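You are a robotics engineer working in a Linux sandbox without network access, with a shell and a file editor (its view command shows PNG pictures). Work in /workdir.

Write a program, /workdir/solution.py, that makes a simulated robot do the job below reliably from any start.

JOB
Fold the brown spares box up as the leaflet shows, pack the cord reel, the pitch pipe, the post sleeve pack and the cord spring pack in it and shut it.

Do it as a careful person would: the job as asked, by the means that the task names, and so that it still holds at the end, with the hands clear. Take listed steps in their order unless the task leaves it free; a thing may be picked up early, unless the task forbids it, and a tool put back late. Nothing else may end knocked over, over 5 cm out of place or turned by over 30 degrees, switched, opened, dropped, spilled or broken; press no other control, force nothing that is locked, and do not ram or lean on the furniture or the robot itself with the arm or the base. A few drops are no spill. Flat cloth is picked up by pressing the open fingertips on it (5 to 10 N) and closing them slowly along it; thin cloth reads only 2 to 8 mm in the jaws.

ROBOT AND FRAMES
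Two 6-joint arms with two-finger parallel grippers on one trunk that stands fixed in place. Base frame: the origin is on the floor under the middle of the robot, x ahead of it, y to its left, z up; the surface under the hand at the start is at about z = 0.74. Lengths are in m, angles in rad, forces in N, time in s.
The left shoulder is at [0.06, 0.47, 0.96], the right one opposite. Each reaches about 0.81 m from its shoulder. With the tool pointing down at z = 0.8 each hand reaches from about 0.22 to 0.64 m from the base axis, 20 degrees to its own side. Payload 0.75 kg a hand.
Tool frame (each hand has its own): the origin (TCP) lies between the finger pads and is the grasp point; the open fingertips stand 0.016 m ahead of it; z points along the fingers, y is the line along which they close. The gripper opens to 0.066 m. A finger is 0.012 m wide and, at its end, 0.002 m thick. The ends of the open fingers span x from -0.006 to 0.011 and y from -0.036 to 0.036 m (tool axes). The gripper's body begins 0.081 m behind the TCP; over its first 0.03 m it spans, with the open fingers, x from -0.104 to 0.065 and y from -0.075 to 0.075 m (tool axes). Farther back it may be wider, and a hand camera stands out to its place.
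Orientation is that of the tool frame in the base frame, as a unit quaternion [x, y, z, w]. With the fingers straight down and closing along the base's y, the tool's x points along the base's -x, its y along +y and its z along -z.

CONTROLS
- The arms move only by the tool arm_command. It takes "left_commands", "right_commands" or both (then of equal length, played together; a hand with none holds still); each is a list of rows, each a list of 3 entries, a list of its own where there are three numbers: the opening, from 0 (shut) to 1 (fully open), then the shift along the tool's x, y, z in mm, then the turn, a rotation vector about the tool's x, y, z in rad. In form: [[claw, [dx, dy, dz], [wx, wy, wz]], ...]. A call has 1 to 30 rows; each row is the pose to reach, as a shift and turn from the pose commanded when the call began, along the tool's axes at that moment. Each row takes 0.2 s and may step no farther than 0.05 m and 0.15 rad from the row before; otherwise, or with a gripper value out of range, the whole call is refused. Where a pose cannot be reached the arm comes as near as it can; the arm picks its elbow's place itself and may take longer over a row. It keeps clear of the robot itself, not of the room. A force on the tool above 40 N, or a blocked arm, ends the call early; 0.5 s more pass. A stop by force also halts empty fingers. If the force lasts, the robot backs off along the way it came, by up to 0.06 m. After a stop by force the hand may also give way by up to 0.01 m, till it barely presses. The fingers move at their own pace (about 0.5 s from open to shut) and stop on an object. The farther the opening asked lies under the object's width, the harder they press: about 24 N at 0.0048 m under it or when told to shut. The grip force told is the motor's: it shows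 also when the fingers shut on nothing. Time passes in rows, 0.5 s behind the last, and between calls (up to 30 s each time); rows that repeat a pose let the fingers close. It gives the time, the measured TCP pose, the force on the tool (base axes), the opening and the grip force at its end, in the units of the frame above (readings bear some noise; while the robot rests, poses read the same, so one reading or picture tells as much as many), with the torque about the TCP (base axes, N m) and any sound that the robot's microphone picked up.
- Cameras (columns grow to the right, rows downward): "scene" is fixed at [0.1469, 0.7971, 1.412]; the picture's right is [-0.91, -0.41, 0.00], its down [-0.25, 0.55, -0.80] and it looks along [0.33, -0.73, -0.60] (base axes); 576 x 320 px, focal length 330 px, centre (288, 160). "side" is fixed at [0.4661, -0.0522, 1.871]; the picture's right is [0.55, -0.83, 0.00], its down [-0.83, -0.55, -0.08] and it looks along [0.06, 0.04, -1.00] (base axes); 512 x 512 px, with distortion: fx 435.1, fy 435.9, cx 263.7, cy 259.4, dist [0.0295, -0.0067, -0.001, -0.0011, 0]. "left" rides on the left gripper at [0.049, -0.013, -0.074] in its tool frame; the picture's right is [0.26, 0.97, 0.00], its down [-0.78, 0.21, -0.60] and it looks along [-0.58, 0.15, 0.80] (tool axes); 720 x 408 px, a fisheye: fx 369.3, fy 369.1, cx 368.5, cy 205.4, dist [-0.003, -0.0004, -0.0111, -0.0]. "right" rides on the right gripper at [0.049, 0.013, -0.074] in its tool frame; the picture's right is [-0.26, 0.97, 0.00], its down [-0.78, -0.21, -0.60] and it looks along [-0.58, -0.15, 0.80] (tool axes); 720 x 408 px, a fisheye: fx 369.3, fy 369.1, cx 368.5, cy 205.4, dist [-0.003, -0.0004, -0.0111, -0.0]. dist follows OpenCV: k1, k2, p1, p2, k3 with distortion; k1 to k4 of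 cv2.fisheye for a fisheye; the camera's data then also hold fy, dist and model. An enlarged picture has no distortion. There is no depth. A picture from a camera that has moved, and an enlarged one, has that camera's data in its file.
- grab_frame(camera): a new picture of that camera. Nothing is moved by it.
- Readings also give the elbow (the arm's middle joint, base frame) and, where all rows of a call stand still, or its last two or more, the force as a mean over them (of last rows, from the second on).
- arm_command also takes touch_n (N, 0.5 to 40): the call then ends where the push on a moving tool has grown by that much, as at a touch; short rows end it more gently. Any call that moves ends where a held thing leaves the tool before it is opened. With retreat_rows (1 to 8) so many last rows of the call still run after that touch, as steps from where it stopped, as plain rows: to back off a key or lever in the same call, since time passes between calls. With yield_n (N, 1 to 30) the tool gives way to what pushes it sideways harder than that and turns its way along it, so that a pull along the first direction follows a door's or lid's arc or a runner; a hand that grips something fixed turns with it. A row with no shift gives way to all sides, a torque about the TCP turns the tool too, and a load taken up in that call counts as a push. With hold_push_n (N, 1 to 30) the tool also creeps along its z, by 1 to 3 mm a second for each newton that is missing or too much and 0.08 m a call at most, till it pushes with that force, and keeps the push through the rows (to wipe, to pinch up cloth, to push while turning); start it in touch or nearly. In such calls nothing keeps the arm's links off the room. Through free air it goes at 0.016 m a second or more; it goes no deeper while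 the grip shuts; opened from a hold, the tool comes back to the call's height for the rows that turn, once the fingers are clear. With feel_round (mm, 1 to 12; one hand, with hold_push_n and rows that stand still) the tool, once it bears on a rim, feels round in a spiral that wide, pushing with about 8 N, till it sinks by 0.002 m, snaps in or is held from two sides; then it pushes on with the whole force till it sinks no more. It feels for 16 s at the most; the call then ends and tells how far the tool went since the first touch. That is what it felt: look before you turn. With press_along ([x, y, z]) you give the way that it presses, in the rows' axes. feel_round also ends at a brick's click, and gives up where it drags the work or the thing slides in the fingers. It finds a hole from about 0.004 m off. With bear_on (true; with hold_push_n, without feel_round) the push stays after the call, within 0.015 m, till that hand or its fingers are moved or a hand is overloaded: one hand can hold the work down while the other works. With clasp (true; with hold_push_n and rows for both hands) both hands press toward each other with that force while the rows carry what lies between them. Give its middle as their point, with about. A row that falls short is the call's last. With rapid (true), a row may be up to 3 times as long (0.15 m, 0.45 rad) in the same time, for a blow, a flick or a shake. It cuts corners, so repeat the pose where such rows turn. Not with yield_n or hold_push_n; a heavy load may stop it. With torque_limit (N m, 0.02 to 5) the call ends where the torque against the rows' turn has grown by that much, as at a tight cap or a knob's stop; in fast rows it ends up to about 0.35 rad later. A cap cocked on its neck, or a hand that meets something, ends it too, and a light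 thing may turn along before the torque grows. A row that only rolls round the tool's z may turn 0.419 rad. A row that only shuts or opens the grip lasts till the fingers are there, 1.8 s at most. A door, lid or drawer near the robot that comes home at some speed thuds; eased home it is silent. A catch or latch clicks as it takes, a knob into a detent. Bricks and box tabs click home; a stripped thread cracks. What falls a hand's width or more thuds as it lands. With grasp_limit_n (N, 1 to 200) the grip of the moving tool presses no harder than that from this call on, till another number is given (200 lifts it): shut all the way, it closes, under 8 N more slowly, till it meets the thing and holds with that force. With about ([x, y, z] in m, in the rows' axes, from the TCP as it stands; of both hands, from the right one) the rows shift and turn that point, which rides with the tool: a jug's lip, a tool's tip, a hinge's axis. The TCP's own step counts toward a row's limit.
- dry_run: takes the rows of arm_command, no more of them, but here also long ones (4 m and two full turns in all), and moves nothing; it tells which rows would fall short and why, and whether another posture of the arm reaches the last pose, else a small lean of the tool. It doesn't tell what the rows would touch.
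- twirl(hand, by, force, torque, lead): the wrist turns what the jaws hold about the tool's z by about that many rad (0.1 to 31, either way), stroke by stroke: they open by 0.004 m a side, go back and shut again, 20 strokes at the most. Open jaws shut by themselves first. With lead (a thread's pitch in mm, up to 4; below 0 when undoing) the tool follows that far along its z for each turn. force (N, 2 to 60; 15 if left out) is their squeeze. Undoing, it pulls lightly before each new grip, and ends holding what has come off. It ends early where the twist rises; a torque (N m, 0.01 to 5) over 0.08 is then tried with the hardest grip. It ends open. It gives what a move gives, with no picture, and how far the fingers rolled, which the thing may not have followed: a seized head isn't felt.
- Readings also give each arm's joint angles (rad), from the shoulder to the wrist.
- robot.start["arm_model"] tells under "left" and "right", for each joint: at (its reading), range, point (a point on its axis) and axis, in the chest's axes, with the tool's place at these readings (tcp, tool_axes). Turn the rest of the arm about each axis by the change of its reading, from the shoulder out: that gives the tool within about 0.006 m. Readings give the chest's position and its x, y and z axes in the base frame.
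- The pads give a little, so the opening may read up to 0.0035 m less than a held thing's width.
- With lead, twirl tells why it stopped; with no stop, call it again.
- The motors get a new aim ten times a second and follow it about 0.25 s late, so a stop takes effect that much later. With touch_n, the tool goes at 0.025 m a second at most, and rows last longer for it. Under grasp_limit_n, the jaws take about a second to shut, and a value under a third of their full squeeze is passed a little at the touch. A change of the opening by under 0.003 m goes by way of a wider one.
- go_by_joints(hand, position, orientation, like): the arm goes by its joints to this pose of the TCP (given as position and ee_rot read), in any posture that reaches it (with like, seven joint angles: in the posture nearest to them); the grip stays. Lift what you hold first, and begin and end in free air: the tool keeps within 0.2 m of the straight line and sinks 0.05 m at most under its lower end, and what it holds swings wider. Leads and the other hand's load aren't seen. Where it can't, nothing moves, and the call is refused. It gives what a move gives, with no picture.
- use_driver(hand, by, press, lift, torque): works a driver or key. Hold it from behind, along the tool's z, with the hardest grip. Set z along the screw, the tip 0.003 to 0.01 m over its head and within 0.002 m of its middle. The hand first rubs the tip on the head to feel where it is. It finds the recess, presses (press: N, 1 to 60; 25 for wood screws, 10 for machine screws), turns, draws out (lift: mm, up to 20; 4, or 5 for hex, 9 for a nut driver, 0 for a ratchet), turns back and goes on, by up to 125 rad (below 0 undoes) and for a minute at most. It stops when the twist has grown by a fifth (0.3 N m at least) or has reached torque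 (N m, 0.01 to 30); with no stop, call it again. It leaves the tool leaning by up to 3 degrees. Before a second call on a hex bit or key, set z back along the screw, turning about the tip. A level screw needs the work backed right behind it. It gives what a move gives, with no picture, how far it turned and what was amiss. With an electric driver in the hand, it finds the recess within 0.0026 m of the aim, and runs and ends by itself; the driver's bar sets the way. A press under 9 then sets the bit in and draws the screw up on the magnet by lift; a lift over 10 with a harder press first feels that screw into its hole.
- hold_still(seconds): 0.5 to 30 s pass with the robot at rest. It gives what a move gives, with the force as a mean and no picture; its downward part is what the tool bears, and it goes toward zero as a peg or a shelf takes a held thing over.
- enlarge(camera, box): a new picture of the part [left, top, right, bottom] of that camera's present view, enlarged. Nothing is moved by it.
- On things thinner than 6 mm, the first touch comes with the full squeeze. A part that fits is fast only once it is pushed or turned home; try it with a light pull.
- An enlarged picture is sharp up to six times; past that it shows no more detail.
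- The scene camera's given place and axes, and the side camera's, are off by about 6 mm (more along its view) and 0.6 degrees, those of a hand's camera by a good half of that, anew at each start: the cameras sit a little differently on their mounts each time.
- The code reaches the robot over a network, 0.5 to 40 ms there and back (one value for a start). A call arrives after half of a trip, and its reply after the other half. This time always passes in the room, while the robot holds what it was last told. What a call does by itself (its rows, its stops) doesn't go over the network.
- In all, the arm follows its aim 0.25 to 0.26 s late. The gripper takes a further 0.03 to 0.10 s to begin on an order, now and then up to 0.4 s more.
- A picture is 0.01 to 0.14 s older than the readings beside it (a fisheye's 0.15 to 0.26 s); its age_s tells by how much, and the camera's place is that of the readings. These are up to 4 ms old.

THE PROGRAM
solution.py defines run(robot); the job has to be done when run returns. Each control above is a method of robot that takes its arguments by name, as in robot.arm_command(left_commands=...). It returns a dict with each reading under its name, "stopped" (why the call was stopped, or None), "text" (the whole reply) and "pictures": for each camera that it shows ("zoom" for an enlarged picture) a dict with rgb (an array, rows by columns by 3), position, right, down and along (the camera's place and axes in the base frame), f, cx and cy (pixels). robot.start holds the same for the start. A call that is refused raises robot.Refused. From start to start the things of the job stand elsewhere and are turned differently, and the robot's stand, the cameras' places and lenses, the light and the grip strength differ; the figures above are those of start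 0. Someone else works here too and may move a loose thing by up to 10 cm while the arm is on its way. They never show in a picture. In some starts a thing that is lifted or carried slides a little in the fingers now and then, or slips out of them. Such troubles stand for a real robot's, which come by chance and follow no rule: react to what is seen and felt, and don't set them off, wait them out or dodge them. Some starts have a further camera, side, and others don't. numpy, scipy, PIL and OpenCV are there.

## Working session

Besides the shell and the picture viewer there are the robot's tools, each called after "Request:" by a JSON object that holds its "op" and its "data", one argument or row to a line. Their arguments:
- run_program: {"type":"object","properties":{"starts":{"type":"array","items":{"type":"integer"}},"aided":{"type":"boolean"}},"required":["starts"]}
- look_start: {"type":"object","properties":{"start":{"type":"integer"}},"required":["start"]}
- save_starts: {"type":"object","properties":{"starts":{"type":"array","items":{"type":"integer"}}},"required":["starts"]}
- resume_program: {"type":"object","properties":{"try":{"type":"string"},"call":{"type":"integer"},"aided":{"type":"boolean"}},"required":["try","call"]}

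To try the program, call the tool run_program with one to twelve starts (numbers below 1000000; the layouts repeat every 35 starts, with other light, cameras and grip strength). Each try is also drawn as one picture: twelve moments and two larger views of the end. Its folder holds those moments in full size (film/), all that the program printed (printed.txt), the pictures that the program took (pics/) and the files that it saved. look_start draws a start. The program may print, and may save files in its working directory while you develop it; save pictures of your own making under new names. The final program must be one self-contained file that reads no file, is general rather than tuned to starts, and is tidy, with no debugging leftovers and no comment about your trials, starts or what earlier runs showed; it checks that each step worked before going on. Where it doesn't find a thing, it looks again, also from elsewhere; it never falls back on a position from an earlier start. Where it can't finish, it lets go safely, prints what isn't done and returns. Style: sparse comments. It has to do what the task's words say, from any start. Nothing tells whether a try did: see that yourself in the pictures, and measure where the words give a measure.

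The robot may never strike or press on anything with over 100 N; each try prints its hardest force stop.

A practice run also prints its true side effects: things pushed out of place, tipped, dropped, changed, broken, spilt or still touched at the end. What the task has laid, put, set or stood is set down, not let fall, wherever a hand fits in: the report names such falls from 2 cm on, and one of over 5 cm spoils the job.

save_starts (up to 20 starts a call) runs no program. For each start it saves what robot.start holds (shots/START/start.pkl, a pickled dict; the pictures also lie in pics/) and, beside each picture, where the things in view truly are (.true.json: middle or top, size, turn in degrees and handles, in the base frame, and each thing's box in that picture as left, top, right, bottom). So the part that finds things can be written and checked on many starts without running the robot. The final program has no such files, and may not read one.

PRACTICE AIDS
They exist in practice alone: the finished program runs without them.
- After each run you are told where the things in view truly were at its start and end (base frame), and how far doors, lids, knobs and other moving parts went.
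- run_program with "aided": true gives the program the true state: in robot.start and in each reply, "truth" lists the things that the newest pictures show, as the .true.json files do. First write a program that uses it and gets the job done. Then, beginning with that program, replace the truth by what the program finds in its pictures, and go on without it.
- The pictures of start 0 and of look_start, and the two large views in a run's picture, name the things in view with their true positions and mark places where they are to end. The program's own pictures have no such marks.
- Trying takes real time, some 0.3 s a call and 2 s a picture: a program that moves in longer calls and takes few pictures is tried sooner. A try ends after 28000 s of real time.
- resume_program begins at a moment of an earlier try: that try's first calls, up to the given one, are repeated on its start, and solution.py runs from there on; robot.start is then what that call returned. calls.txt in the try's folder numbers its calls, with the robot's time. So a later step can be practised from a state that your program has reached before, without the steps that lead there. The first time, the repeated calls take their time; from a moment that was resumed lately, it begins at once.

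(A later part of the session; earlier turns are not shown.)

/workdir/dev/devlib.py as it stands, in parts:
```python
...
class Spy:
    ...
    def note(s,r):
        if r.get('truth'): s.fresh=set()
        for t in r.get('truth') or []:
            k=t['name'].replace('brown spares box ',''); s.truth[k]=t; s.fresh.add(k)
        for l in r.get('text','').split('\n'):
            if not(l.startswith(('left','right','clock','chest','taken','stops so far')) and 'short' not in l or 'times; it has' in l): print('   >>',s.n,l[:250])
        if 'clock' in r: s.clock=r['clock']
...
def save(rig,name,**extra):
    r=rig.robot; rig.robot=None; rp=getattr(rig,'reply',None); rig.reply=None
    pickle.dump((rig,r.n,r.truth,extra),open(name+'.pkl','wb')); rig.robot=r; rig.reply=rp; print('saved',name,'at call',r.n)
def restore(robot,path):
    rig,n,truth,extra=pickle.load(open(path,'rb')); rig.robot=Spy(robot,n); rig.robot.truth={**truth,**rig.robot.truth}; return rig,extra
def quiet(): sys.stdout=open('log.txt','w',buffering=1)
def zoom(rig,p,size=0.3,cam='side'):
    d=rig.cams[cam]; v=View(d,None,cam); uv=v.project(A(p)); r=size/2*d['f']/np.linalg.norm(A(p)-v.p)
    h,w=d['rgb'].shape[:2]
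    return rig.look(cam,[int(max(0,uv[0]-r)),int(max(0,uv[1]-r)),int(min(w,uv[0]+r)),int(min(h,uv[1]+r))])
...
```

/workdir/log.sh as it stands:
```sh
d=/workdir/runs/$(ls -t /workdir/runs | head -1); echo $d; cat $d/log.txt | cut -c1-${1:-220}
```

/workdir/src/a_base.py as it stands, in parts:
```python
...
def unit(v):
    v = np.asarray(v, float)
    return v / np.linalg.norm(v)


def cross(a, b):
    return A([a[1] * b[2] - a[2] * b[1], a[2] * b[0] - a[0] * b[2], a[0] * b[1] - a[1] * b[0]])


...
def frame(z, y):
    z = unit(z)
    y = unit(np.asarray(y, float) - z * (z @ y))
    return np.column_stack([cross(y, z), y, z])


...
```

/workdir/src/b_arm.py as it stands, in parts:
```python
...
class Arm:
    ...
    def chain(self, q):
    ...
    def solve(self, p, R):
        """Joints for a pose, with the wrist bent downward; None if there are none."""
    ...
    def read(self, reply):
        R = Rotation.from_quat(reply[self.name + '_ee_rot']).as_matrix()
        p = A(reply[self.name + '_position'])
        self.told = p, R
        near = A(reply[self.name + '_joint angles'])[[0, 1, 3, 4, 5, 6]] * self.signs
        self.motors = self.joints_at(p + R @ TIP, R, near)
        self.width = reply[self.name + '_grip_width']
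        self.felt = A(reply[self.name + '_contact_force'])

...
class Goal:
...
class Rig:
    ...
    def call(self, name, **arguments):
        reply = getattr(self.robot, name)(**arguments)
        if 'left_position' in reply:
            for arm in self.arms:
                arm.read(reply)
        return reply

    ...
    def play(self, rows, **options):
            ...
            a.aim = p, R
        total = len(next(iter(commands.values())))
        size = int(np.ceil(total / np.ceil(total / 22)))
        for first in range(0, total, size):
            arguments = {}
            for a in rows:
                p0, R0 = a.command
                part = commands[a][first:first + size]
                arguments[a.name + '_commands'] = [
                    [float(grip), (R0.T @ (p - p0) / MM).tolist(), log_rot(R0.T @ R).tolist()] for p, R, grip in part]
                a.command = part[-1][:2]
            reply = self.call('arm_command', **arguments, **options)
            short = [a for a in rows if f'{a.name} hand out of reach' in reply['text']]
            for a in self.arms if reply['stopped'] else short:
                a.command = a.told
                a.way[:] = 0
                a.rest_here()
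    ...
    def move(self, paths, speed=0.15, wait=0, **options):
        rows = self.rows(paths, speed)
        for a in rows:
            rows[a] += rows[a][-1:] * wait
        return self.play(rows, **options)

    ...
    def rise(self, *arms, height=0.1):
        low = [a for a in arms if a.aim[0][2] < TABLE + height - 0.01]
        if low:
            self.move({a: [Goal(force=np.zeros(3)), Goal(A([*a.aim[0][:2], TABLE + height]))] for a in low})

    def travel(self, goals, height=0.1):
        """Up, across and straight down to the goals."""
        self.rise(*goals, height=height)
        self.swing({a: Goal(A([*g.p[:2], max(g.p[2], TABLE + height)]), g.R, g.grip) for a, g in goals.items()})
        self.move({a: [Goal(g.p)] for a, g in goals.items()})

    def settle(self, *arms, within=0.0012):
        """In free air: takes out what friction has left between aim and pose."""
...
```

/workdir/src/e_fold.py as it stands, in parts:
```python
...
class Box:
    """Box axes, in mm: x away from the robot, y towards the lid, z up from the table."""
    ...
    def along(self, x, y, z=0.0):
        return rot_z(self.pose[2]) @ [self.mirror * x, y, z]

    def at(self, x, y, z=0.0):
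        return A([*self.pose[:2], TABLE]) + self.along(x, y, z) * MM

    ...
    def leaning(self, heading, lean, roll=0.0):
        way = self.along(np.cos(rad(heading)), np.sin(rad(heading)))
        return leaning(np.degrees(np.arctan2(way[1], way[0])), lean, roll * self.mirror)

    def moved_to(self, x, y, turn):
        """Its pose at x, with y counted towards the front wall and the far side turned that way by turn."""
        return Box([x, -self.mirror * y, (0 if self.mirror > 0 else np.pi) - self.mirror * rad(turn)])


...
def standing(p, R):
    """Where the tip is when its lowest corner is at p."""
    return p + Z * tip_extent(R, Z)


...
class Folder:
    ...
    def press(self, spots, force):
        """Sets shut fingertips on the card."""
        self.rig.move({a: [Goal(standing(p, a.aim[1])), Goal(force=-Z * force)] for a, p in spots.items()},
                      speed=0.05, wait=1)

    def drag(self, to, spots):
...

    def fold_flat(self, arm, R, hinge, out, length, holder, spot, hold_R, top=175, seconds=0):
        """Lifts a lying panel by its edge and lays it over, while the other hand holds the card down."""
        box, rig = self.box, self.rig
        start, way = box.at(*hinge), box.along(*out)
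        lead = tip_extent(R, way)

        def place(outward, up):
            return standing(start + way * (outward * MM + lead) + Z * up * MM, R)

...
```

```bash
/workdir/log.sh
```

```text
/workdir/runs/016_start5
[27] sync |  | box [0.438, 0.094, 0.741] -174.0 0
  down: p [-161.9   29.7    4.4] err [ 0.5 -0.3  1.4] F [-3.  5.  4.] w 0.0 [34]  |  | box [0.438, 0.094, 0.741] -174.0 0
  pushed: p [-139.   36.    6.] err [13.4  6.   3. ] F [-3.  5.  3.] w 0.0 [36]  |  | box [0.438, 0.093, 0.741] -174.0 0
  30: p [-135.8   34.4   29.5] err [10.6  4.4  2.6] F [-1.  1. -4.] w 0.0 [38]  |  | box [0.438, 0.093, 0.741] -174.0 0
  60: p [-122.5   34.2   45. ] err [ 5.8  4.2 -0.5] F [-1.  2. -4.] w 0.0 [40]  |  | box [0.438, 0.093, 0.741] -174.0 0
  105: p [-88.1  33.5  43. ] err [5.4 3.5 2.6] F [-5.  8.  2.] w 0.0 [42]  |  | box [0.438, 0.093, 0.741] -174.0 0
  top: p [-66.7  33.6   5.1] err [-1.6  3.6 -4.1] F [-5.  8.  4.] w 0.0 [44]  |  | box [0.438, 0.093, 0.741] -174.0 0
[47] sync |  | box [0.439, 0.093, 0.741] -174.0 0
[54] sync | RW=0 | box [0.408, 0.1, 0.742] -173.0 0
  down: p [163.8 -28.9   4.2] err [2.9 1.1 0. ] F [-4. -2.  4.] w 0.0 [61]  |  | box [0.409, 0.101, 0.741] -173.0 0
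  pushed: p [147.5 -27.1   5. ] err [-3.4  2.9  0.8] F [12.  3.  0.] w 0.0 [63]  |  | box [0.409, 0.101, 0.741] -173.0 0
  30: p [131.  -24.8  17.8] err [-13.9   5.2 -10.4] F [13.  6. -6.] w 0.0 [65]  |  | box [0.409, 0.101, 0.741] -173.0 0
  60: p [118.5 -28.1  36.7] err [ -8.3   1.9 -10.1] F [12.  6. -5.] w 0.0 [67]  |  | box [0.409, 0.101, 0.741] -173.0 0
  105: p [ 84.7 -30.1  33.6] err [-7.3 -0.1 -8.1] F [ 9.  6. -4.] w 0.0 [69]  |  | box [0.409, 0.101, 0.741] -173.0 0
  top: p [ 60.4 -32.3   7.8] err [-3.2 -2.3 -2.6] F [ 2. -2.  6.] w 0.0 [71]  |  | box [0.409, 0.101, 0.741] -173.0 0
[74] sync |  | box [0.409, 0.102, 0.742] -173.0 0
saved a at call 75
```

```bash
cd /workdir; cat >> dev/devlib.py <<'EOF'

def _grid(x,y,z,step=14):
    ax=[np.linspace(a,b,max(2,int(np.ceil((b-a)/step))+1)) for a,b in(x,y,z)]
    P=np.stack(np.meshgrid(*ax,indexing='ij'),-1); m=np.ones(P.shape[:3],bool); m[1:-1,1:-1,1:-1]=False
    return P[m]*MM
BODY=np.vstack([_grid((-25,22),(-75,75),(-130,-97)),_grid((-107,-55),(-22,22),(-145,-105)),_grid((-55,-25),(-15,15),(-150,-120)),_grid((27,62),(-30,30),(-125,-88)),_grid((-28,25),(-30,30),(-235,-130),20)])
def hand_cloud(arm,q,grip):
    p,R=arm.tip(q); o=grip*33; F=[]
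    for d in(0,12,25,40,55,75,97):
        w=6+min(d,60)*0.3; t=2+min(d,75)*0.38
        for s in(-1,1):
            for x in(-w,0,w):
                F+=[(x,s*(o+d*0.08),-d),(x,s*(o+t),-d)]
    P=np.vstack([A(F)*MM,BODY])@R.T+p
    pts=arm.chain(q)[2]; e,w=pts[2],pts[3]; ax=unit(w-e); u=unit(cross(ax,Z)); v=cross(ax,u)
    fore=A([e+(w-e)*s+0.035*(u*np.cos(a)+v*np.sin(a)) for s in np.linspace(0,1.08,12) for a in np.arange(6)*np.pi/3])
    return np.vstack([P,fore])
from scipy.spatial import cKDTree
_play=Rig.play
def _watched(self,rows,**k):
    w=self.__dict__.setdefault('watch',{})
    for i in range(len(next(iter(rows.values())))):
        C={a:hand_cloud(a,rows[a][i][4],rows[a][i][2]) if a in rows else hand_cloud(a,a.aim_q,a.grip) for a in self.arms}
        d=cKDTree(C[self.left]).query(C[self.right],distance_upper_bound=0.1)[0].min()
        P=np.vstack(list(C.values()))
        plat=np.hypot(np.maximum(P[:,0]-0.18,0),np.maximum(P[:,2]-0.833,0)).min()
        foot=(P[:,0]-(P[:,2]-TABLE)*0.45)[np.abs(P[:,1])<0.4].max(initial=0)
        low=min(c[84:,2].min() for c in C.values())-TABLE
        for key,val in(('hands',d),('plat',plat),('-foot',-foot),('body z',low),('elbow',min(rows[a][i][4][2] for a in rows)/1e3*100),('q4',min(rows[a][i][4][4] for a in rows)/10)):
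            w[key]=min(w.get(key,9),val)
    return _play(self,rows,**k)
if 'WATCH' not in os.environ or os.environ['WATCH']=='1': Rig.play=_watched
def watch(rig,tag=''):
    print('  watch',tag,{k:round(float(v)*1000) for k,v in rig.__dict__.get('watch',{}).items()}); rig.watch={}
class Fake:
    Refused=RuntimeError
    def __init__(s):
        s.arms={n:Arm(n) for n in('left','right')}; s.cmd={}; s.g={}; s.truth={}; s.n=0; s.t=0
        for n,a in s.arms.items():
            R=leaning(-30*a.side,0); s.cmd[n]=(A([0.33,0.25*a.side,0.9]),R); s.g[n]=1
        s.start=s.reply()
    def reply(s):
        r={'stopped':None,'text':''}
        for n,a in s.arms.items():
            p,R=s.cmd[n]; q=a.solve(p+R@TIP,R)
            if q is None: q=s.__dict__[n]
            s.__dict__[n]=q; j=np.insert(q*a.signs,2,0)
            r.update({n+'_position':p,n+'_ee_rot':Rotation.from_matrix(R).as_quat(),n+'_joint angles':j,n+'_grip_width':s.g[n]*0.066,n+'_contact_force':[0,0,0]})
        return r
    def arm_command(s,**k):
        s.n+=1
        for n in s.arms:
            if n+'_commands' in k:
                rows=k[n+'_commands']; g,d,w=rows[-1]; p,R=s.cmd[n]; s.cmd[n]=(p+R@A(d)*MM,R@rot(w)); s.g[n]=g
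        s.t+=0.5+0.2*len(rows)
        return s.reply()
    def hold_still(s,seconds): s.t+=seconds; return s.reply()
def fake(x=0.39,y=0.10,turn=0):
    rig=Rig(Fake()); rig.settle=lambda *a,**k:None
    f=Folder(rig,Box([0,0,np.pi]).moved_to(x,y,turn)); f.note=lambda *a,**k:None; f.sync=lambda *a,**k:None
    return rig,f
EOF
python3 - <<'EOF'
s=open('/workdir/src/e_fold.py').read()
a=s.index("    def fold_flat(")
s=s[:a]+'''    def hook(self, arm, p, out, forward, sideways):
        """An open hand whose outer finger stands at p and faces a panel's edge."""
        z = unit(-Z - out * np.tan(rad(forward)) + sideways)
        turns = [frame(z, out * sign) for sign in (1, -1)]
        joints = [arm.solve(p - out * FULL_OPEN / 2, R) for R in turns]
        return min(zip(turns, joints), key=lambda pair: 9 if pair[1] is None else abs(pair[1][5]))[0]

    def fold_flat(self, arm, hinge, out, length, slant, holder, spot, hold_R, top=175, seconds=0):
        """Lifts a lying panel by its edge and lays it over, while the other hand holds the card down."""
        box, rig = self.box, self.rig
        start, way = box.at(*hinge), box.along(*out)
        R = self.hook(arm, start + way * length * MM, way, 8, box.along(*slant))
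        to_middle = -R[:, 1] * np.sign(R[:, 1] @ way) * FULL_OPEN / 2

        def place(outward, up):
            return standing(start + (way * outward + Z * up) * MM, R) + to_middle

        rig.travel({arm: Goal(place(length + 7, 15), R, 1), holder: Goal(box.at(*spot, 18), hold_R, 0)})
        rig.settle(arm, holder)
        rig.move({arm: [Goal(place(length + 7, 0)), Goal(force=-Z * 2)],
                  holder: [Goal(standing(box.at(*spot, 3), hold_R)), Goal(force=-Z * 8)]}, speed=0.05, wait=1)
        self.note('down', arm)
        rig.move({arm: [Goal(place(length, 0)), Goal(force=-way * 5 - Z)]}, speed=0.03, wait=1)
        self.note('pushed', arm)
        path = []
        for angle in range(10, 61, 10):
            c, s = np.cos(rad(angle)), np.sin(rad(angle))
            path.append(Goal(place(length * c + 1.5 * s, length * s - 1.5 - 4 * s), force=-way * (5 - s)))
        rig.move({arm: path[:3]}, speed=0.04)
        self.note('30', arm)
        rig.move({arm: path[3:]}, speed=0.04)
        self.note('60', arm)
        path = []
        for angle in [*range(75, top, 15), top]:
            c, s = np.cos(rad(angle)), np.sin(rad(angle))
            r = np.interp(angle, [60, 105], [length - 5, length - 14])
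            path.append(Goal(place(r * c + 1.5 * s, r * s - 1.5 * c + 1.5), force=3 * (Z * c - way * s)))
        rig.move({arm: path[:3]}, speed=0.06)
        self.note('105', arm)
        rig.move({arm: path[3:]}, speed=0.08, wait=int(seconds * 5))
        self.note('top', arm)
        back = [Goal(place(r * np.cos(a) + 6 * np.sin(a), r * np.sin(a) + 5), force=0 * Z) for a in rad([150, 125, 100, 80])]
        rig.move({arm: back}, speed=0.15)
        rig.rise(arm, holder)
'''
open('/workdir/src/e_fold.py','w').write(s)
EOF
cat > /tmp/t.py <<'EOF'
import sys; sys.path.insert(0,'/workdir/dev')
from devlib import *
for x,y in((0.39,0.08),(0.43,0.08),(0.40,0.04)):
  for name,fn in(
   ('far',lambda f,b:f.fold_flat(f.front,(96.5,-20),(1,0),50.8,(0,0.5),f.back,(-55,15),b.leaning(-65,40))),
   ('near',lambda f,b:f.fold_flat(f.back,(-96.5,20),(-1,0),50.8,(0,-0.5),f.front,(55,-15),b.leaning(90,42))),
   ('near2',lambda f,b:f.fold_flat(f.back,(-96.5,20),(-1,0),50.8,(0,-0.5),f.front,(55,-15),b.leaning(90,42,90))),
   ):
    rig,f=fake(x,y)
    try: fn(f,f.box); watch(rig,(x,y,name))
    except Failed as e: print(x,y,name,e)
EOF
python3 /tmp/t.py
```

```text
0.39 0.08 far the right hand does not reach [0.335 0.065 0.785]
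  watch (0.39, 0.08, 'near') {'hands': 52, 'plat': 1, '-foot': -491, 'body z': 31, 'elbow': 130, 'q4': 37}
  watch (0.39, 0.08, 'near2') {'hands': 53, 'plat': 1, '-foot': -522, 'body z': 26, 'elbow': 130, 'q4': 37}
0.43 0.08 far the right hand does not reach [0.375 0.065 0.758]
  watch (0.43, 0.08, 'near') {'hands': 52, 'plat': 39, '-foot': -531, 'body z': 31, 'elbow': 115, 'q4': 43}
  watch (0.43, 0.08, 'near2') {'hands': 53, 'plat': 39, '-foot': -562, 'body z': 26, 'elbow': 115, 'q4': 43}
0.4 0.04 far the right hand does not reach [0.345 0.025 0.813]
  watch (0.4, 0.04, 'near') {'hands': 52, 'plat': 9, '-foot': -501, 'body z': 31, 'elbow': 147, 'q4': 29}
  watch (0.4, 0.04, 'near2') {'hands': 53, 'plat': 9, '-foot': -532, 'body z': 26, 'elbow': 147, 'q4': 29}
```

```bash
cd /workdir; cat > /tmp/t.py <<'EOF'
import sys; sys.path.insert(0,'/workdir/dev')
from devlib import *
for x,y in((0.39,0.08),(0.43,0.08),(0.42,0.04),(0.42,0.12)):
  for name,fn in(
   ('far',lambda f,b:f.fold_flat(f.front,(96.5,-20),(1,0),50.8,(0,0.5),f.back,(-55,15),b.leaning(-90,40))),
   ('far2',lambda f,b:f.fold_flat(f.front,(96.5,-20),(1,0),50.8,(0,0.4),f.back,(-65,15),b.leaning(-85,32))),
   ):
    rig,f=fake(x,y)
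    try: fn(f,f.box); watch(rig,(x,y,name))
    except Failed as e: print(x,y,name,e)
EOF
python3 /tmp/t.py
cat > solution.py <<'EOF'
import sys; sys.path.insert(0,'/workdir/dev')
from devlib import *
def run(robot):
    quiet(); rig,ex_=restore(robot,'/workdir/runs/009_start5/cal.pkl'); L,R=rig.arms
    for a in rig.arms: a.aim=a.tip(a.aim_q)
    f=Folder(rig,Box(ex_['box'])); F,B=f.front,f.back
    f.drag(f.box.moved_to(0.415,0.08,0),[(0,-50),(0,180)]); f.sync(); b=f.box
    f.fold_flat(F,(96.5,-20),(1,0),50.8,(0,0.5),B,(-55,15),b.leaning(-90,40),seconds=1)
    f.sync(); zoom(rig,b.at(0,0),0.45,'scene'); b=f.box; watch(rig)
    f.fold_flat(B,(-96.5,20),(-1,0),50.8,(0,-0.5),F,(55,-15),b.leaning(90,40),seconds=1)
    f.sync(); zoom(rig,b.at(0,0),0.45,'scene'); watch(rig)
    save(rig,'a',box=f.box.pose)
EOF
```

```text
  watch (0.39, 0.08, 'far') {'hands': 51, 'plat': 80, '-foot': -565, 'body z': 34, 'elbow': 101, 'q4': 43}
  watch (0.39, 0.08, 'far2') {'hands': 27, 'plat': 63, '-foot': -563, 'body z': 48, 'elbow': 92, 'q4': 44}
  watch (0.43, 0.08, 'far') {'hands': 51, 'plat': 120, '-foot': -605, 'body z': 34, 'elbow': 64, 'q4': 52}
0.43 0.08 far2 the left hand does not reach [0.552 0.102 0.84 ]
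0.42 0.04 far the left hand does not reach [0.542 0.062 0.84 ]
0.42 0.04 far2 the left hand does not reach [0.542 0.062 0.84 ]
  watch (0.42, 0.12, 'far') {'hands': 51, 'plat': 110, '-foot': -595, 'body z': 34, 'elbow': 94, 'q4': 54}
  watch (0.42, 0.12, 'far2') {'hands': 27, 'plat': 93, '-foot': -593, 'body z': 48, 'elbow': 85, 'q4': 60}
```

Request:
{"op": "resume_program", "data": {
  "try": "009_start5",
  "call": 21,
  "aided": true
}}

```text
start 5: the program ran to its end; ended at 67 s after 48 calls; force stops 0; side effects: none; picture: runs/017_start5/film.png
truly, at the start (base frame, m): brown spares box middle [0.419, 0.119, 0.741], turned -172.0 degrees; cord reel middle [0.348, 0.378, 0.751], turned 176.0 degrees; brown spares box inside top [0.419, 0.117, 0.743], turned -172.0 degrees; pitch pipe middle [0.539, 0.362, 0.749], turned -23.0 degrees; post sleeve pack middle [0.317, -0.304, 0.75], turned -81.0 degrees; cord spring pack middle [0.388, -0.306, 0.749], turned -107.0 degrees; brown spares box right lid wing middle [0.34, -0.117, 0.741], turned to 0.0 degrees (shut 90.0, open 0.0); brown spares box right back ear middle [0.314, -0.009, 0.741], turned to 0.0 degrees (shut 90.0, open 0.0); brown spares box lid middle [0.45, -0.098, 0.741], turned to 0.0 degrees (shut 90.0, open 0.0); brown spares box back wall middle [0.435, 0.008, 0.741], turned to -0.0 degrees (shut 90.0, open 0.0); brown spares box front wall middle [0.403, 0.23, 0.741], turned to -0.0 degrees (shut 90.0, open 0.0); brown spares box wall top middle [0.398, 0.259, 0.741], turned to -0.0 degrees (shut 90.0, open 0.0); brown spares box right front ear middle [0.282, 0.213, 0.741], turned to -0.0 degrees (shut 90.0, open 0.0); brown spares box inner wall middle [0.394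, 0.287, 0.741], turned to -0.0 degrees (shut 90.0, open 0.0); brown spares box lid flap middle [0.465, -0.199, 0.741], turned to 0.0 degrees (shut 90.0, open 0.0); brown spares box right side middle [0.298, 0.102, 0.741], turned to 0.0 degrees (shut 90.0, open 0.0)
truly, at the end (base frame, m): brown spares box middle [0.422, 0.084, 0.741], turned -176.0 degrees; cord reel middle [0.348, 0.378, 0.751], turned 176.0 degrees; brown spares box inside top [0.422, 0.083, 0.743], turned -176.0 degrees; pitch pipe middle [0.539, 0.362, 0.749], turned -23.0 degrees; post sleeve pack middle [0.317, -0.304, 0.75], turned -81.0 degrees; cord spring pack middle [0.388, -0.306, 0.749], turned -107.0 degrees; brown spares box right side middle [0.3, 0.076, 0.742], turned to 0.1 degrees (shut 90.0, open 0.0); brown spares box left side middle [0.544, 0.093, 0.742], turned to 0.2 degrees (shut 90.0, open 0.0); brown spares box right back ear middle [0.308, -0.035, 0.742], turned to 0.1 degrees (shut 90.0, open 0.0); brown spares box front wall middle [0.414, 0.196, 0.742], turned to 0.0 degrees (shut 90.0, open 0.0); brown spares box left front ear middle [0.536, 0.205, 0.742], turned to 0.0 degrees (shut 90.0, open 0.0); brown spares box back wall middle [0.429, -0.028, 0.741], turned to -0.0 degrees (shut 90.0, open 0.0); brown spares box wall top middle [0.412, 0.225, 0.742], turned to -0.0 degrees (shut 90.0, open 0.0); brown spares box right front ear middle [0.292, 0.188, 0.742], turned to 0.0 degrees (shut 90.0, open 0.0); brown spares box left back ear middle [0.551, -0.019, 0.742], turned to 0.1 degrees (shut 90.0, open 0.0); brown spares box inner wall middle [0.41, 0.254, 0.742], turned to -0.0 degrees (shut 90.0, open 0.0)
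truly, parts that move: brown spares box right lid wing turns from 90 (shut) to 0 (open) degrees: 0 at the start, 0 to 0.4 on the way, 0.4 at the end; brown spares box right back ear turns from 90 (shut) to 0 (open) degrees: 0 at the start, 0 to 0.1 on the way, 0.1 at the end; brown spares box lid turns from 90 (shut) to 0 (open) degrees: 0 at the start, 0 to 0 on the way, 0 at the end; brown spares box back wall turns from 90 (shut) to 0 (open) degrees: -0 at the start, -0 to -0 on the way, -0 at the end; brown spares box front wall turns from 90 (shut) to 0 (open) degrees: -0 at the start, -0 to 0.1 on the way, 0 at the end; brown spares box wall top turns from 90 (shut) to 0 (open) degrees: -0 at the start, -0 to -0 on the way, -0 at the end; brown spares box right front ear turns from 90 (shut) to 0 (open) degrees: -0 at the start, -0 to -0 on the way, 0 at the end; brown spares box inner wall turns from 90 (shut) to 0 (open) degrees: -0 at the start, -0 to -0 on the way, -0 at the end
```

```bash
/workdir/log.sh
```

```text
/workdir/runs/017_start5
[27] sync |  | box [0.421, 0.084, 0.741] -178.0 0
  down: p [122.7 -20.9   6.3] err [ 1.2  0.9 -0.3] F [-3. -2.  5.] w 65.8 [34]  |  | box [0.421, 0.084, 0.741] -178.0 0
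  pushed: p [113.3 -22.    7. ] err [-1.2 -0.1  0.4] F [19.  6. -1.] w 65.9 [36]  |  | box [0.421, 0.084, 0.741] -178.0 0
  30: p [ 97.6 -18.3  18.8] err [-10.9   3.6  -9.7] F [12.  8. -4.] w 65.9 [38]  |  | box [0.419, 0.085, 0.741] -177.0 0
  60: p [ 80.3 -19.1  37.1] err [-10.1   2.8  -8.5] F [11.  7. -4.] w 65.9 [40]  |  | box [0.419, 0.085, 0.741] -177.0 0
  105: p [ 47.6 -21.1  37.7] err [-8.1  0.7 -6.3] F [10.  7. -3.] w 65.9 [42]  |  | box [0.419, 0.085, 0.741] -177.0 0
  top: p [ 24.8 -23.8   9.8] err [-2.4 -1.9 -3. ] F [3. 0. 5.] w 65.9 [44]  |  | box [0.419, 0.085, 0.741] -177.0 0
[47] sync |  | box [0.42, 0.085, 0.741] -177.0 0
  watch  {'hands': 48, 'plat': 114, '-foot': -592, 'body z': 34, 'elbow': 85, 'q4': 54}
  down: p [-121.8   20.9    5.8] err [-0.2 -0.9 -0.8] F [-5. 11.  6.] w 65.9 [55]  |  | box [0.42, 0.085, 0.741] -177.0 0
  pushed: p [-115.3   19.9    5.9] err [-0.8 -2.  -0.7] F [-9.  5.  4.] w 65.9 [57]  |  | box [0.421, 0.085, 0.741] -177.0 0
  30: p [-97.6  24.1  26.1] err [10.9  2.3 -2.4] F [-1.  1. -4.] w 65.9 [59]  |  | box [0.422, 0.084, 0.741] -176.0 0
  60: p [-81.5  23.7  41.8] err [ 9.   1.9 -3.8] F [-3.  5. -3.] w 65.9 [61]  |  | box [0.422, 0.084, 0.741] -176.0 0
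  105: p [-48.6  22.8  43.8] err [ 7.1  1.  -0.3] F [-8. 10.  3.] w 65.9 [63]  |  | box [0.422, 0.084, 0.741] -176.0 0
  top: p [-28.5  23.1   8.4] err [-1.2  1.2 -4.3] F [-8. 10.  6.] w 65.9 [65]  |  | box [0.422, 0.084, 0.741] -176.0 0
[68] sync |  | box [0.422, 0.084, 0.741] -176.0 0
  watch  {'hands': 51, 'plat': 34, '-foot': -515, 'body z': 34, 'elbow': 116, 'q4': 42}
saved a at call 69
```

```bash
cd /workdir; cat > solution.py <<'EOF'
import sys; sys.path.insert(0,'/workdir/dev')
from devlib import *
def run(robot):
    quiet(); rig,ex_=restore(robot,'/workdir/runs/017_start5/a.pkl'); L,R=rig.arms
    f=Folder(rig,Box(ex_['box'])); F,B=f.front,f.back; b=f.box
    f.drag(f.box.moved_to(0.47,0.08,4),[(0,-50),(0,180)]); f.sync(); b=f.box
    hR=b.leaning(90,40); rig.travel({F:Goal(b.at(40,-15,18),hR,0)}); f.press({F:b.at(40,-15,3)},8)
    way=b.along(-1,0); start=b.at(-96.5,0)
    for name,fw,sl,g in(('open8',8,0,1),('open25',25,0,1),('shut30',30,0,0),('open8 slant',8,-0.5,1)):
        f.sync(); b=f.box; way=b.along(-1,0); start=b.at(-96.5,0)
        Rr=f.hook(B,start+way*0.05,way,fw,b.along(0,sl)); mid=-Rr[:,1]*np.sign(Rr[:,1]@way)*FULL_OPEN/2*g
        place=lambda o,u: standing(start+(way*o+Z*u)*MM,Rr)+mid
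        try:
            rig.travel({B:Goal(place(60,12),Rr,g)}); rig.settle(B)
            rig.move({B:[Goal(place(60,0)),Goal(force=-Z*3)]},speed=0.04,wait=1); f.note(name+' down',B,None)
            rig.move({B:[Goal(place(51,0)),Goal(force=-way*4-Z*2)]},speed=0.02,wait=1); f.note('push',B,None)
            zoom(rig,start+way*0.05,0.12,'scene')
            for u in(2,4,7,10):
                rig.go(B,place(51,u),force=-way*4,speed=0.02); f.note(u,B,'right')
            rig.go(B,place(65,15),force=0*Z)
        except Failed as e: print(e)
EOF
sed -i 's/if k in rig.robot.fresh and abs(T\[k\]\[.now.\])>=0.5)/if k in rig.robot.fresh and (abs(T[k]["now"])>=0.5 or k.endswith("side")))/' dev/devlib.py; grep -n "endswith" dev/devlib.py | cut -c1-80
```

```text
31:    print(f'[{rig.robot.n}] {tag} |',' '.join(f"{s}={T[k]['now']:.0f}" for k,
```

Request:
{"op": "resume_program", "data": {
  "try": "017_start5",
  "call": 69,
  "aided": true
}}

```text
start 5: the program ran to its end; ended at 123 s after 66 calls; force stops 0; side effects: spares box is still touched; picture: runs/018_start5/film.png
truly, at the start (base frame, m): brown spares box middle [0.419, 0.119, 0.741], turned -172.0 degrees; cord reel middle [0.348, 0.378, 0.751], turned 176.0 degrees; brown spares box inside top [0.419, 0.117, 0.743], turned -172.0 degrees; pitch pipe middle [0.539, 0.362, 0.749], turned -23.0 degrees; post sleeve pack middle [0.317, -0.304, 0.75], turned -81.0 degrees; cord spring pack middle [0.388, -0.306, 0.749], turned -107.0 degrees; brown spares box right lid wing middle [0.34, -0.117, 0.741], turned to 0.0 degrees (shut 90.0, open 0.0); brown spares box right back ear middle [0.314, -0.009, 0.741], turned to 0.0 degrees (shut 90.0, open 0.0); brown spares box lid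 middle [0.45, -0.098, 0.741], turned to 0.0 degrees (shut 90.0, open 0.0); brown spares box back wall middle [0.435, 0.008, 0.741], turned to -0.0 degrees (shut 90.0, open 0.0); brown spares box front wall middle [0.403, 0.23, 0.741], turned to -0.0 degrees (shut 90.0, open 0.0); brown spares box wall top middle [0.398, 0.259, 0.741], turned to -0.0 degrees (shut 90.0, open 0.0); brown spares box right front ear middle [0.282, 0.213, 0.741], turned to -0.0 degrees (shut 90.0, open 0.0); brown spares box inner wall middle [0.394, 0.287, 0.741], turned to -0.0 degrees (shut 90.0, open 0.0); brown spares box lid flap middle [0.465, -0.199, 0.741], turned to 0.0 degrees (shut 90.0, open 0.0); brown spares box right side middle [0.298, 0.102, 0.741], turned to 0.0 degrees (shut 90.0, open 0.0)
truly, at the end (base frame, m): brown spares box middle [0.465, 0.082, 0.741], turned -176.0 degrees; cord reel middle [0.348, 0.378, 0.751], turned 176.0 degrees; brown spares box inside top [0.466, 0.081, 0.743], turned -176.0 degrees; pitch pipe middle [0.539, 0.362, 0.749], turned -23.0 degrees; post sleeve pack middle [0.317, -0.304, 0.75], turned -81.0 degrees; cord spring pack middle [0.388, -0.306, 0.749], turned -107.0 degrees; brown spares box right side middle [0.344, 0.073, 0.742], turned to 0.6 degrees (shut 90.0, open 0.0); brown spares box left side middle [0.587, 0.091, 0.742], turned to 0.2 degrees (shut 90.0, open 0.0); brown spares box front wall middle [0.457, 0.194, 0.741], turned to 0.0 degrees (shut 90.0, open 0.0); brown spares box right back ear middle [0.352, -0.038, 0.742], turned to 0.2 degrees (shut 90.0, open 0.0); brown spares box left front ear middle [0.579, 0.203, 0.742], turned to 0.0 degrees (shut 90.0, open 0.0); brown spares box right front ear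 middle [0.336, 0.185, 0.742], turned to 0.0 degrees (shut 90.0, open 0.0); brown spares box wall top middle [0.455, 0.223, 0.742], turned to 0.0 degrees (shut 90.0, open 0.0); brown spares box back wall middle [0.474, -0.03, 0.741], turned to 0.0 degrees (shut 90.0, open 0.0); brown spares box inner wall middle [0.453, 0.251, 0.742], turned to -0.0 degrees (shut 90.0, open 0.0); brown spares box left back ear middle [0.595, -0.02, 0.742], turned to 0.0 degrees (shut 90.0, open 0.0)
truly, parts that move: brown spares box right lid wing turns from 90 (shut) to 0 (open) degrees: 0 at the start, 0 to 0.4 on the way, 0.4 at the end; brown spares box right back ear turns from 90 (shut) to 0 (open) degrees: 0 at the start, 0 to 0.2 on the way, 0.2 at the end; brown spares box lid turns from 90 (shut) to 0 (open) degrees: 0 at the start, -0.1 to 0 on the way, -0.1 at the end; brown spares box back wall turns from 90 (shut) to 0 (open) degrees: -0 at the start, -0 to 0.1 on the way, 0 at the end; brown spares box front wall turns from 90 (shut) to 0 (open) degrees: -0 at the start, -0 to 0.1 on the way, 0 at the end; brown spares box wall top turns from 90 (shut) to 0 (open) degrees: -0 at the start, -0 to -0 on the way, 0 at the end; brown spares box right front ear turns from 90 (shut) to 0 (open) degrees: -0 at the start, -0 to -0 on the way, 0 at the end; brown spares box inner wall turns from 90 (shut) to 0 (open) degrees: -0 at the start, -0 to -0 on the way, -0 at the end
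```

```bash
/workdir/log.sh
```

```text
/workdir/runs/018_start5
[75] sync | LS=0 | box [0.462, 0.083, 0.742] -176.0 0
[79] sync | RS=0 LS=0 | box [0.463, 0.082, 0.741] -176.0 0
the right hand does not reach [0.339 0.074 0.84 ]
[80] sync | RS=0 LS=0 | box [0.463, 0.082, 0.741] -176.0 0
  open25 down: p [-126.7    0.7   13.5] err [-0.1  0.7 -1.3] F [ 1. -9. 12.] w 65.4 [86]  | RS=0 LS=0 | box [0.463, 0.082, 0.741] -176.0 0
  push: p [-118.8   -2.    13.5] err [-1.2 -2.  -1.3] F [-12.  15.   5.] w 65.9 [87]  | RS=0 LS=0 | box [0.463, 0.082, 0.741] -176.0 0
  2: p [-118.5   -1.8   13.7] err [-1.  -1.8 -3.1] F [-5. -4. -3.] w 65.9 [90]  | RS=0 LS=0 | box [0.464, 0.082, 0.741] -176.0 0
  4: p [-118.2   -1.1   14.2] err [-0.7 -1.1 -4.6] F [-4.  0. -4.] w 65.9 [92]  | RS=1 LS=0 | box [0.464, 0.082, 0.741] -176.0 0
  7: p [-118.2   -0.8   14.6] err [-0.6 -0.8 -7.2] F [-3. -8. -5.] w 65.9 [94]  | RS=1 LS=0 | box [0.464, 0.082, 0.741] -176.0 0
  10: p [-107.1    3.7   21.9] err [10.5  3.7 -2.9] F [ 3. -6. -5.] w 65.9 [96]  | RS=1 LS=0 | box [0.464, 0.082, 0.741] -176.0 0
[98] sync | RS=1 LS=0 | box [0.464, 0.082, 0.741] -176.0 0
  shut30 down: p [-156.9   -0.4    0.2] err [-0.4 -0.4 -0.8] F [ 0. -0.  2.] w 0.0 [105]  | RS=1 LS=0 | box [0.464, 0.082, 0.741] -176.0 0
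  push: p [-149.9   -0.1   -0.7] err [-2.4 -0.1 -1.7] F [-5.  1.  2.] w 0.0 [106]  | RS=1 LS=0 | box [0.465, 0.082, 0.741] -176.0 0
  2: p [-149.8   -0.1   -0.6] err [-2.3 -0.1 -3.6] F [-2. -8. -5.] w 0.0 [109]  | RS=1 LS=0 | box [0.465, 0.082, 0.741] -176.0 0
  4: p [-143.8    0.6    4.1] err [ 3.7  0.6 -0.9] F [  4. -13.  -4.] w 0.0 [111]  | RS=1 LS=0 | box [0.465, 0.082, 0.741] -176.0 0
  7: p [-138.2    3.3    8.1] err [9.3 3.3 0.1] F [  5. -13.  -5.] w 0.0 [113]  | RS=1 LS=0 | box [0.465, 0.082, 0.741] -176.0 0
  10: p [-138.3    3.5   10.1] err [ 9.2  3.5 -0.9] F [  4. -14.  -5.] w 0.0 [115]  | RS=1 LS=0 | box [0.465, 0.082, 0.741] -176.0 0
[117] sync | RS=1 LS=0 | box [0.465, 0.082, 0.741] -176.0 0
  open8 slant down: p [-125.2    2.9    5.6] err [-1.4  1.1 -1. ] F [-2.  3.  8.] w 65.9 [124]  | RS=1 LS=0 | box [0.465, 0.082, 0.741] -176.0 0
  push: p [-116.     4.5    5.6] err [-1.2  2.6 -1. ] F [-8.  6.  4.] w 65.9 [125]  | RS=1 LS=0 | box [0.465, 0.082, 0.741] -176.0 0
  2: p [-115.9    4.3    5.9] err [-1.2  2.5 -2.7] F [-5.  2. -4.] w 65.9 [128]  | RS=1 LS=0 | box [0.465, 0.082, 0.741] -176.0 0
  4: p [-115.7    3.9    6.6] err [-1.   2.1 -4. ] F [-4. -1. -5.] w 65.9 [130]  | RS=1 LS=0 | box [0.465, 0.082, 0.741] -176.0 0
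  7: p [-115.7    3.8    8.1] err [-1.   1.9 -5.5] F [-4. -1. -4.] w 65.9 [132]  | RS=1 LS=0 | box [0.465, 0.082, 0.741] -176.0 0
  10: p [-107.5    5.4   18.3] err [7.2 3.6 1.7] F [ 6. -9. -4.] w 65.9 [134]  | RS=1 LS=0 | box [0.465, 0.082, 0.741] -176.0 0
```

```bash
cd /workdir; cat > solution.py <<'EOF'
import sys; sys.path.insert(0,'/workdir/dev')
from devlib import *
def run(robot):
    quiet(); rig,ex_=restore(robot,'/workdir/runs/017_start5/a.pkl'); L,R=rig.arms
    f=Folder(rig,Box(ex_['box'])); F,B=f.front,f.back; b=f.box
    f.drag(f.box.moved_to(0.47,0.05,4),[(0,-50),(0,180)]); f.sync(); b=f.box
    hR=b.leaning(90,40); rig.travel({F:Goal(b.at(40,-5,18),hR,0)}); f.press({F:b.at(40,-5,3)},10)
    for name,fw,sl,g,N in(('open8',8,-0.3,1,10),('shut40',40,0,0,10)):
        f.sync(); b=f.box; way=b.along(-1,0); start=b.at(-96.5,5)
        Rr=f.hook(B,start+way*0.05,way,fw,b.along(0,sl)); mid=-Rr[:,1]*np.sign(Rr[:,1]@way)*FULL_OPEN/2*g
        place=lambda o,u: standing(start+(way*o+Z*u)*MM,Rr)+mid
        try:
            rig.travel({B:Goal(place(60,12),Rr,g)}); rig.settle(B)
            rig.move({B:[Goal(place(60,0)),Goal(force=-Z*3)]},speed=0.04,wait=1); f.note(name+' down',B,None)
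            rig.move({B:[Goal(place(51,0)),Goal(force=-way*N-Z*2)]},speed=0.02,wait=1); f.note('push',B,None)
            for u in(2,4,6,8,10,13,16,20):
                rig.go(B,place(51,u),force=-way*N,speed=0.02); f.note(u,B,'right')
                if u==8: zoom(rig,start+way*0.05,0.15,'scene')
            rig.go(B,place(65,15),force=0*Z)
        except Failed as e: print(e)
    f.sync()
EOF
```

```text
(no output)
```

Request:
{"op": "resume_program", "data": {
  "try": "017_start5",
  "call": 69,
  "aided": true
}}

```text
start 5: the program ran to its end; ended at 116 s after 63 calls; force stops 0; side effects: spares box is still touched; picture: runs/019_start5/film.png
truly, at the start (base frame, m): brown spares box middle [0.419, 0.119, 0.741], turned -172.0 degrees; cord reel middle [0.348, 0.378, 0.751], turned 176.0 degrees; brown spares box inside top [0.419, 0.117, 0.743], turned -172.0 degrees; pitch pipe middle [0.539, 0.362, 0.749], turned -23.0 degrees; post sleeve pack middle [0.317, -0.304, 0.75], turned -81.0 degrees; cord spring pack middle [0.388, -0.306, 0.749], turned -107.0 degrees; brown spares box right lid wing middle [0.34, -0.117, 0.741], turned to 0.0 degrees (shut 90.0, open 0.0); brown spares box right back ear middle [0.314, -0.009, 0.741], turned to 0.0 degrees (shut 90.0, open 0.0); brown spares box lid middle [0.45, -0.098, 0.741], turned to 0.0 degrees (shut 90.0, open 0.0); brown spares box back wall middle [0.435, 0.008, 0.741], turned to -0.0 degrees (shut 90.0, open 0.0); brown spares box front wall middle [0.403, 0.23, 0.741], turned to -0.0 degrees (shut 90.0, open 0.0); brown spares box wall top middle [0.398, 0.259, 0.741], turned to -0.0 degrees (shut 90.0, open 0.0); brown spares box right front ear middle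 [0.282, 0.213, 0.741], turned to -0.0 degrees (shut 90.0, open 0.0); brown spares box inner wall middle [0.394, 0.287, 0.741], turned to -0.0 degrees (shut 90.0, open 0.0); brown spares box lid flap middle [0.465, -0.199, 0.741], turned to 0.0 degrees (shut 90.0, open 0.0); brown spares box right side middle [0.298, 0.102, 0.741], turned to 0.0 degrees (shut 90.0, open 0.0)
truly, at the end (base frame, m): brown spares box middle [0.473, 0.061, 0.741], turned -175.0 degrees; cord reel middle [0.348, 0.378, 0.751], turned 176.0 degrees; brown spares box inside top [0.473, 0.059, 0.743], turned -175.0 degrees; pitch pipe middle [0.539, 0.362, 0.749], turned -23.0 degrees; post sleeve pack middle [0.317, -0.304, 0.75], turned -81.0 degrees; cord spring pack middle [0.388, -0.314, 0.749], turned -109.0 degrees; brown spares box right side middle [0.352, 0.051, 0.742], turned to 0.0 degrees (shut 90.0, open 0.0); brown spares box left side middle [0.595, 0.071, 0.742], turned to 0.3 degrees (shut 90.0, open 0.0); brown spares box front wall middle [0.464, 0.173, 0.741], turned to 0.0 degrees (shut 90.0, open 0.0); brown spares box right back ear middle [0.361, -0.06, 0.742], turned to 0.3 degrees (shut 90.0, open 0.0); brown spares box right front ear middle [0.343, 0.163, 0.742], turned to 0.1 degrees (shut 90.0, open 0.0); brown spares box left front ear middle [0.586, 0.183, 0.742], turned to 0.1 degrees (shut 90.0, open 0.0); brown spares box back wall middle [0.482, -0.051, 0.741], turned to 0.0 degrees (shut 90.0, open 0.0); brown spares box wall top middle [0.462, 0.202, 0.742], turned to 0.0 degrees (shut 90.0, open 0.0); brown spares box left back ear middle [0.604, -0.041, 0.742], turned to 0.0 degrees (shut 90.0, open 0.0); brown spares box inner wall middle [0.46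, 0.23, 0.742], turned to 0.0 degrees (shut 90.0, open 0.0)
truly, parts that move: brown spares box right lid wing turns from 90 (shut) to 0 (open) degrees: 0 at the start, 0 to 0.5 on the way, 0.5 at the end; brown spares box right back ear turns from 90 (shut) to 0 (open) degrees: 0 at the start, 0 to 0.3 on the way, 0.3 at the end; brown spares box lid turns from 90 (shut) to 0 (open) degrees: 0 at the start, 0 to 0 on the way, -0 at the end; brown spares box back wall turns from 90 (shut) to 0 (open) degrees: -0 at the start, -0 to -0 on the way, 0 at the end; brown spares box front wall turns from 90 (shut) to 0 (open) degrees: -0 at the start, -0 to -0 on the way, 0 at the end; brown spares box wall top turns from 90 (shut) to 0 (open) degrees: -0 at the start, -0 to -0 on the way, 0 at the end; brown spares box right front ear turns from 90 (shut) to 0 (open) degrees: -0 at the start, -0 to 0.1 on the way, 0.1 at the end; brown spares box inner wall turns from 90 (shut) to 0 (open) degrees: -0 at the start, -0 to -0 on the way, 0 at the end
```

```bash
/workdir/log.sh
```

```text
/workdir/runs/019_start5
[75] sync | RS=0 LS=0 RW=0 | box [0.464, 0.059, 0.741] -176.0 0
[79] sync | RS=0 LS=0 | box [0.464, 0.058, 0.741] -176.0 0
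  open8 down: p [-125.     7.     4.9] err [-1.2  0.7 -1.3] F [ 2. -1. 13.] w 65.9 [85]  | RS=0 LS=0 | box [0.464, 0.058, 0.741] -176.0 0
  push: p [-113.     5.     5.8] err [ 1.8 -1.3 -0.4] F [-16.   7.   5.] w 65.9 [86]  | RS=0 LS=0 | box [0.467, 0.059, 0.741] -176.0 0
  2: p [-111.     4.     7.6] err [ 3.8 -2.2 -0.6] F [-13.   5.  -4.] w 65.9 [88]  | RS=2 LS=0 | box [0.469, 0.06, 0.741] -176.0 0
  4: p [-110.7    4.     7.9] err [ 4.1 -2.3 -2.3] F [-8. -3. -5.] w 65.9 [90]  | RS=2 LS=0 | box [0.469, 0.06, 0.741] -176.0 0
  6: p [-110.5    4.     8.1] err [ 4.3 -2.3 -4.1] F [-7. -4. -6.] w 65.9 [92]  | RS=3 LS=0 | box [0.47, 0.06, 0.741] -176.0 0
  8: p [-110.1    3.8    9.5] err [ 4.7 -2.5 -4.7] F [-4. -8. -6.] w 65.9 [94]  | RS=4 LS=0 | box [0.47, 0.06, 0.741] -176.0 0
  10: p [-109.9    3.8   11.1] err [ 4.9 -2.5 -5.1] F [-7. -5. -6.] w 65.9 [97]  | RS=6 LS=0 | box [0.47, 0.06, 0.741] -176.0 0
  13: p [-109.6    3.8   13.3] err [ 5.2 -2.5 -5.9] F [-7. -5. -7.] w 65.9 [99]  | RS=8 LS=0 | box [0.47, 0.06, 0.741] -176.0 0
  16: p [-109.     4.3   16.5] err [ 5.8 -2.  -5.7] F [-6. -6. -8.] w 65.9 [101]  | RS=12 LS=0 | box [0.47, 0.06, 0.741] -176.0 0
  20: p [-92.   12.5  27.8] err [22.8  6.2  1.6] F [-1.  1. -5.] w 65.9 [103]  | RS=0 LS=0 | box [0.471, 0.06, 0.741] -176.0 0
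[105] sync | RS=0 LS=0 | box [0.471, 0.06, 0.741] -176.0 0
  shut40 down: p [-157.4    4.9   -0.3] err [-0.9 -0.1 -1.6] F [-3.  8.  6.] w 0.0 [112]  | RS=0 LS=0 | box [0.471, 0.06, 0.741] -176.0 0
  push: p [-148.8    3.1   -0.5] err [-1.3 -1.9 -1.7] F [-15.  12.   3.] w 0.0 [113]  | RS=0 LS=0 | box [0.472, 0.06, 0.741] -176.0 0
  2: p [-148.     3.3    0.2] err [-0.5 -1.7 -3.1] F [-11.  -2.  -5.] w 0.0 [115]  | RS=0 LS=0 | box [0.473, 0.061, 0.741] -175.0 0
  4: p [-126.9   11.4   10.3] err [20.6  6.4  5. ] F [ 3. -9. -4.] w 0.0 [117]  | RS=0 LS=0 | box [0.473, 0.061, 0.741] -175.0 0
  6: p [-126.6   13.    10.6] err [20.9  8.   3.3] F [  4. -11.  -5.] w 0.0 [119]  | RS=0 LS=0 | box [0.473, 0.061, 0.741] -175.0 0
  8: p [-126.7   13.5   13. ] err [20.8  8.5  3.7] F [  5. -12.  -6.] w 0.0 [121]  | RS=0 LS=0 | box [0.473, 0.061, 0.741] -175.0 0
  10: p [-126.7   13.1   14.8] err [20.8  8.1  3.5] F [  3. -10.  -5.] w 0.0 [124]  | RS=0 LS=0 | box [0.473, 0.061, 0.741] -175.0 0
  13: p [-126.4   12.8   17.9] err [21.1  7.8  3.6] F [  3. -11.  -6.] w 0.0 [126]  | RS=0 LS=0 | box [0.473, 0.061, 0.741] -175.0 0
  16: p [-126.6   13.1   21.2] err [20.9  8.1  3.9] F [  4. -11.  -6.] w 0.0 [128]  | RS=0 LS=0 | box [0.473, 0.061, 0.741] -175.0 0
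  20: p [-126.5   13.2   24.8] err [21.   8.2  3.6] F [  4. -11.  -5.] w 0.0 [130]  | RS=0 LS=0 | box [0.473, 0.061, 0.741] -175.0 0
[132] sync | RS=0 LS=0 | box [0.473, 0.061, 0.741] -175.0 0
```

```bash
cd /workdir; cat > solution.py <<'EOF'
import sys; sys.path.insert(0,'/workdir/dev')
from devlib import *
def run(robot):
    quiet(); rig,ex_=restore(robot,'/workdir/runs/017_start5/a.pkl'); L,R=rig.arms
    f=Folder(rig,Box(ex_['box'])); F,B=f.front,f.back; b=f.box
    f.sync(); b=f.box
    hR=b.leaning(90,40); rig.travel({F:Goal(b.at(45,-5,18),hR,0)}); f.press({F:b.at(45,-5,3)},10)
    way=b.along(-1,0); start=b.at(-96.5,5); N=11
    Rr=f.hook(B,start+way*0.05,way,10,b.along(0,-0.3)); mid=-Rr[:,1]*np.sign(Rr[:,1]@way)*FULL_OPEN/2
    place=lambda o,u: standing(start+(way*o+Z*u)*MM,Rr)+mid
    rig.travel({B:Goal(place(58,12),Rr,1)}); rig.settle(B)
    for up,hold in((11,0),(11,6),(16,3),(25,3)):
        rig.move({B:[Goal(place(58,0)),Goal(force=-Z*3)]},speed=0.04,wait=1); f.note(' down',B,None)
        rig.move({B:[Goal(place(51,0)),Goal(force=-way*N-Z*3)],F:[Goal(),Goal(force=-Z*10+way*N*0.5)]},speed=0.02,wait=1); f.note('push',B,None)
        rig.go(B,place(51,up),force=-way*N,speed=0.02); f.note(up,B,'right')
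        if hold: rig.call('hold_still',seconds=hold)
        rig.move({B:[Goal(place(58,up-4),force=0*Z)],F:[Goal(force=-Z*10)]},speed=0.06); f.note('rel',B,'right')
    f.sync()
EOF
```

```text
(no output)
```

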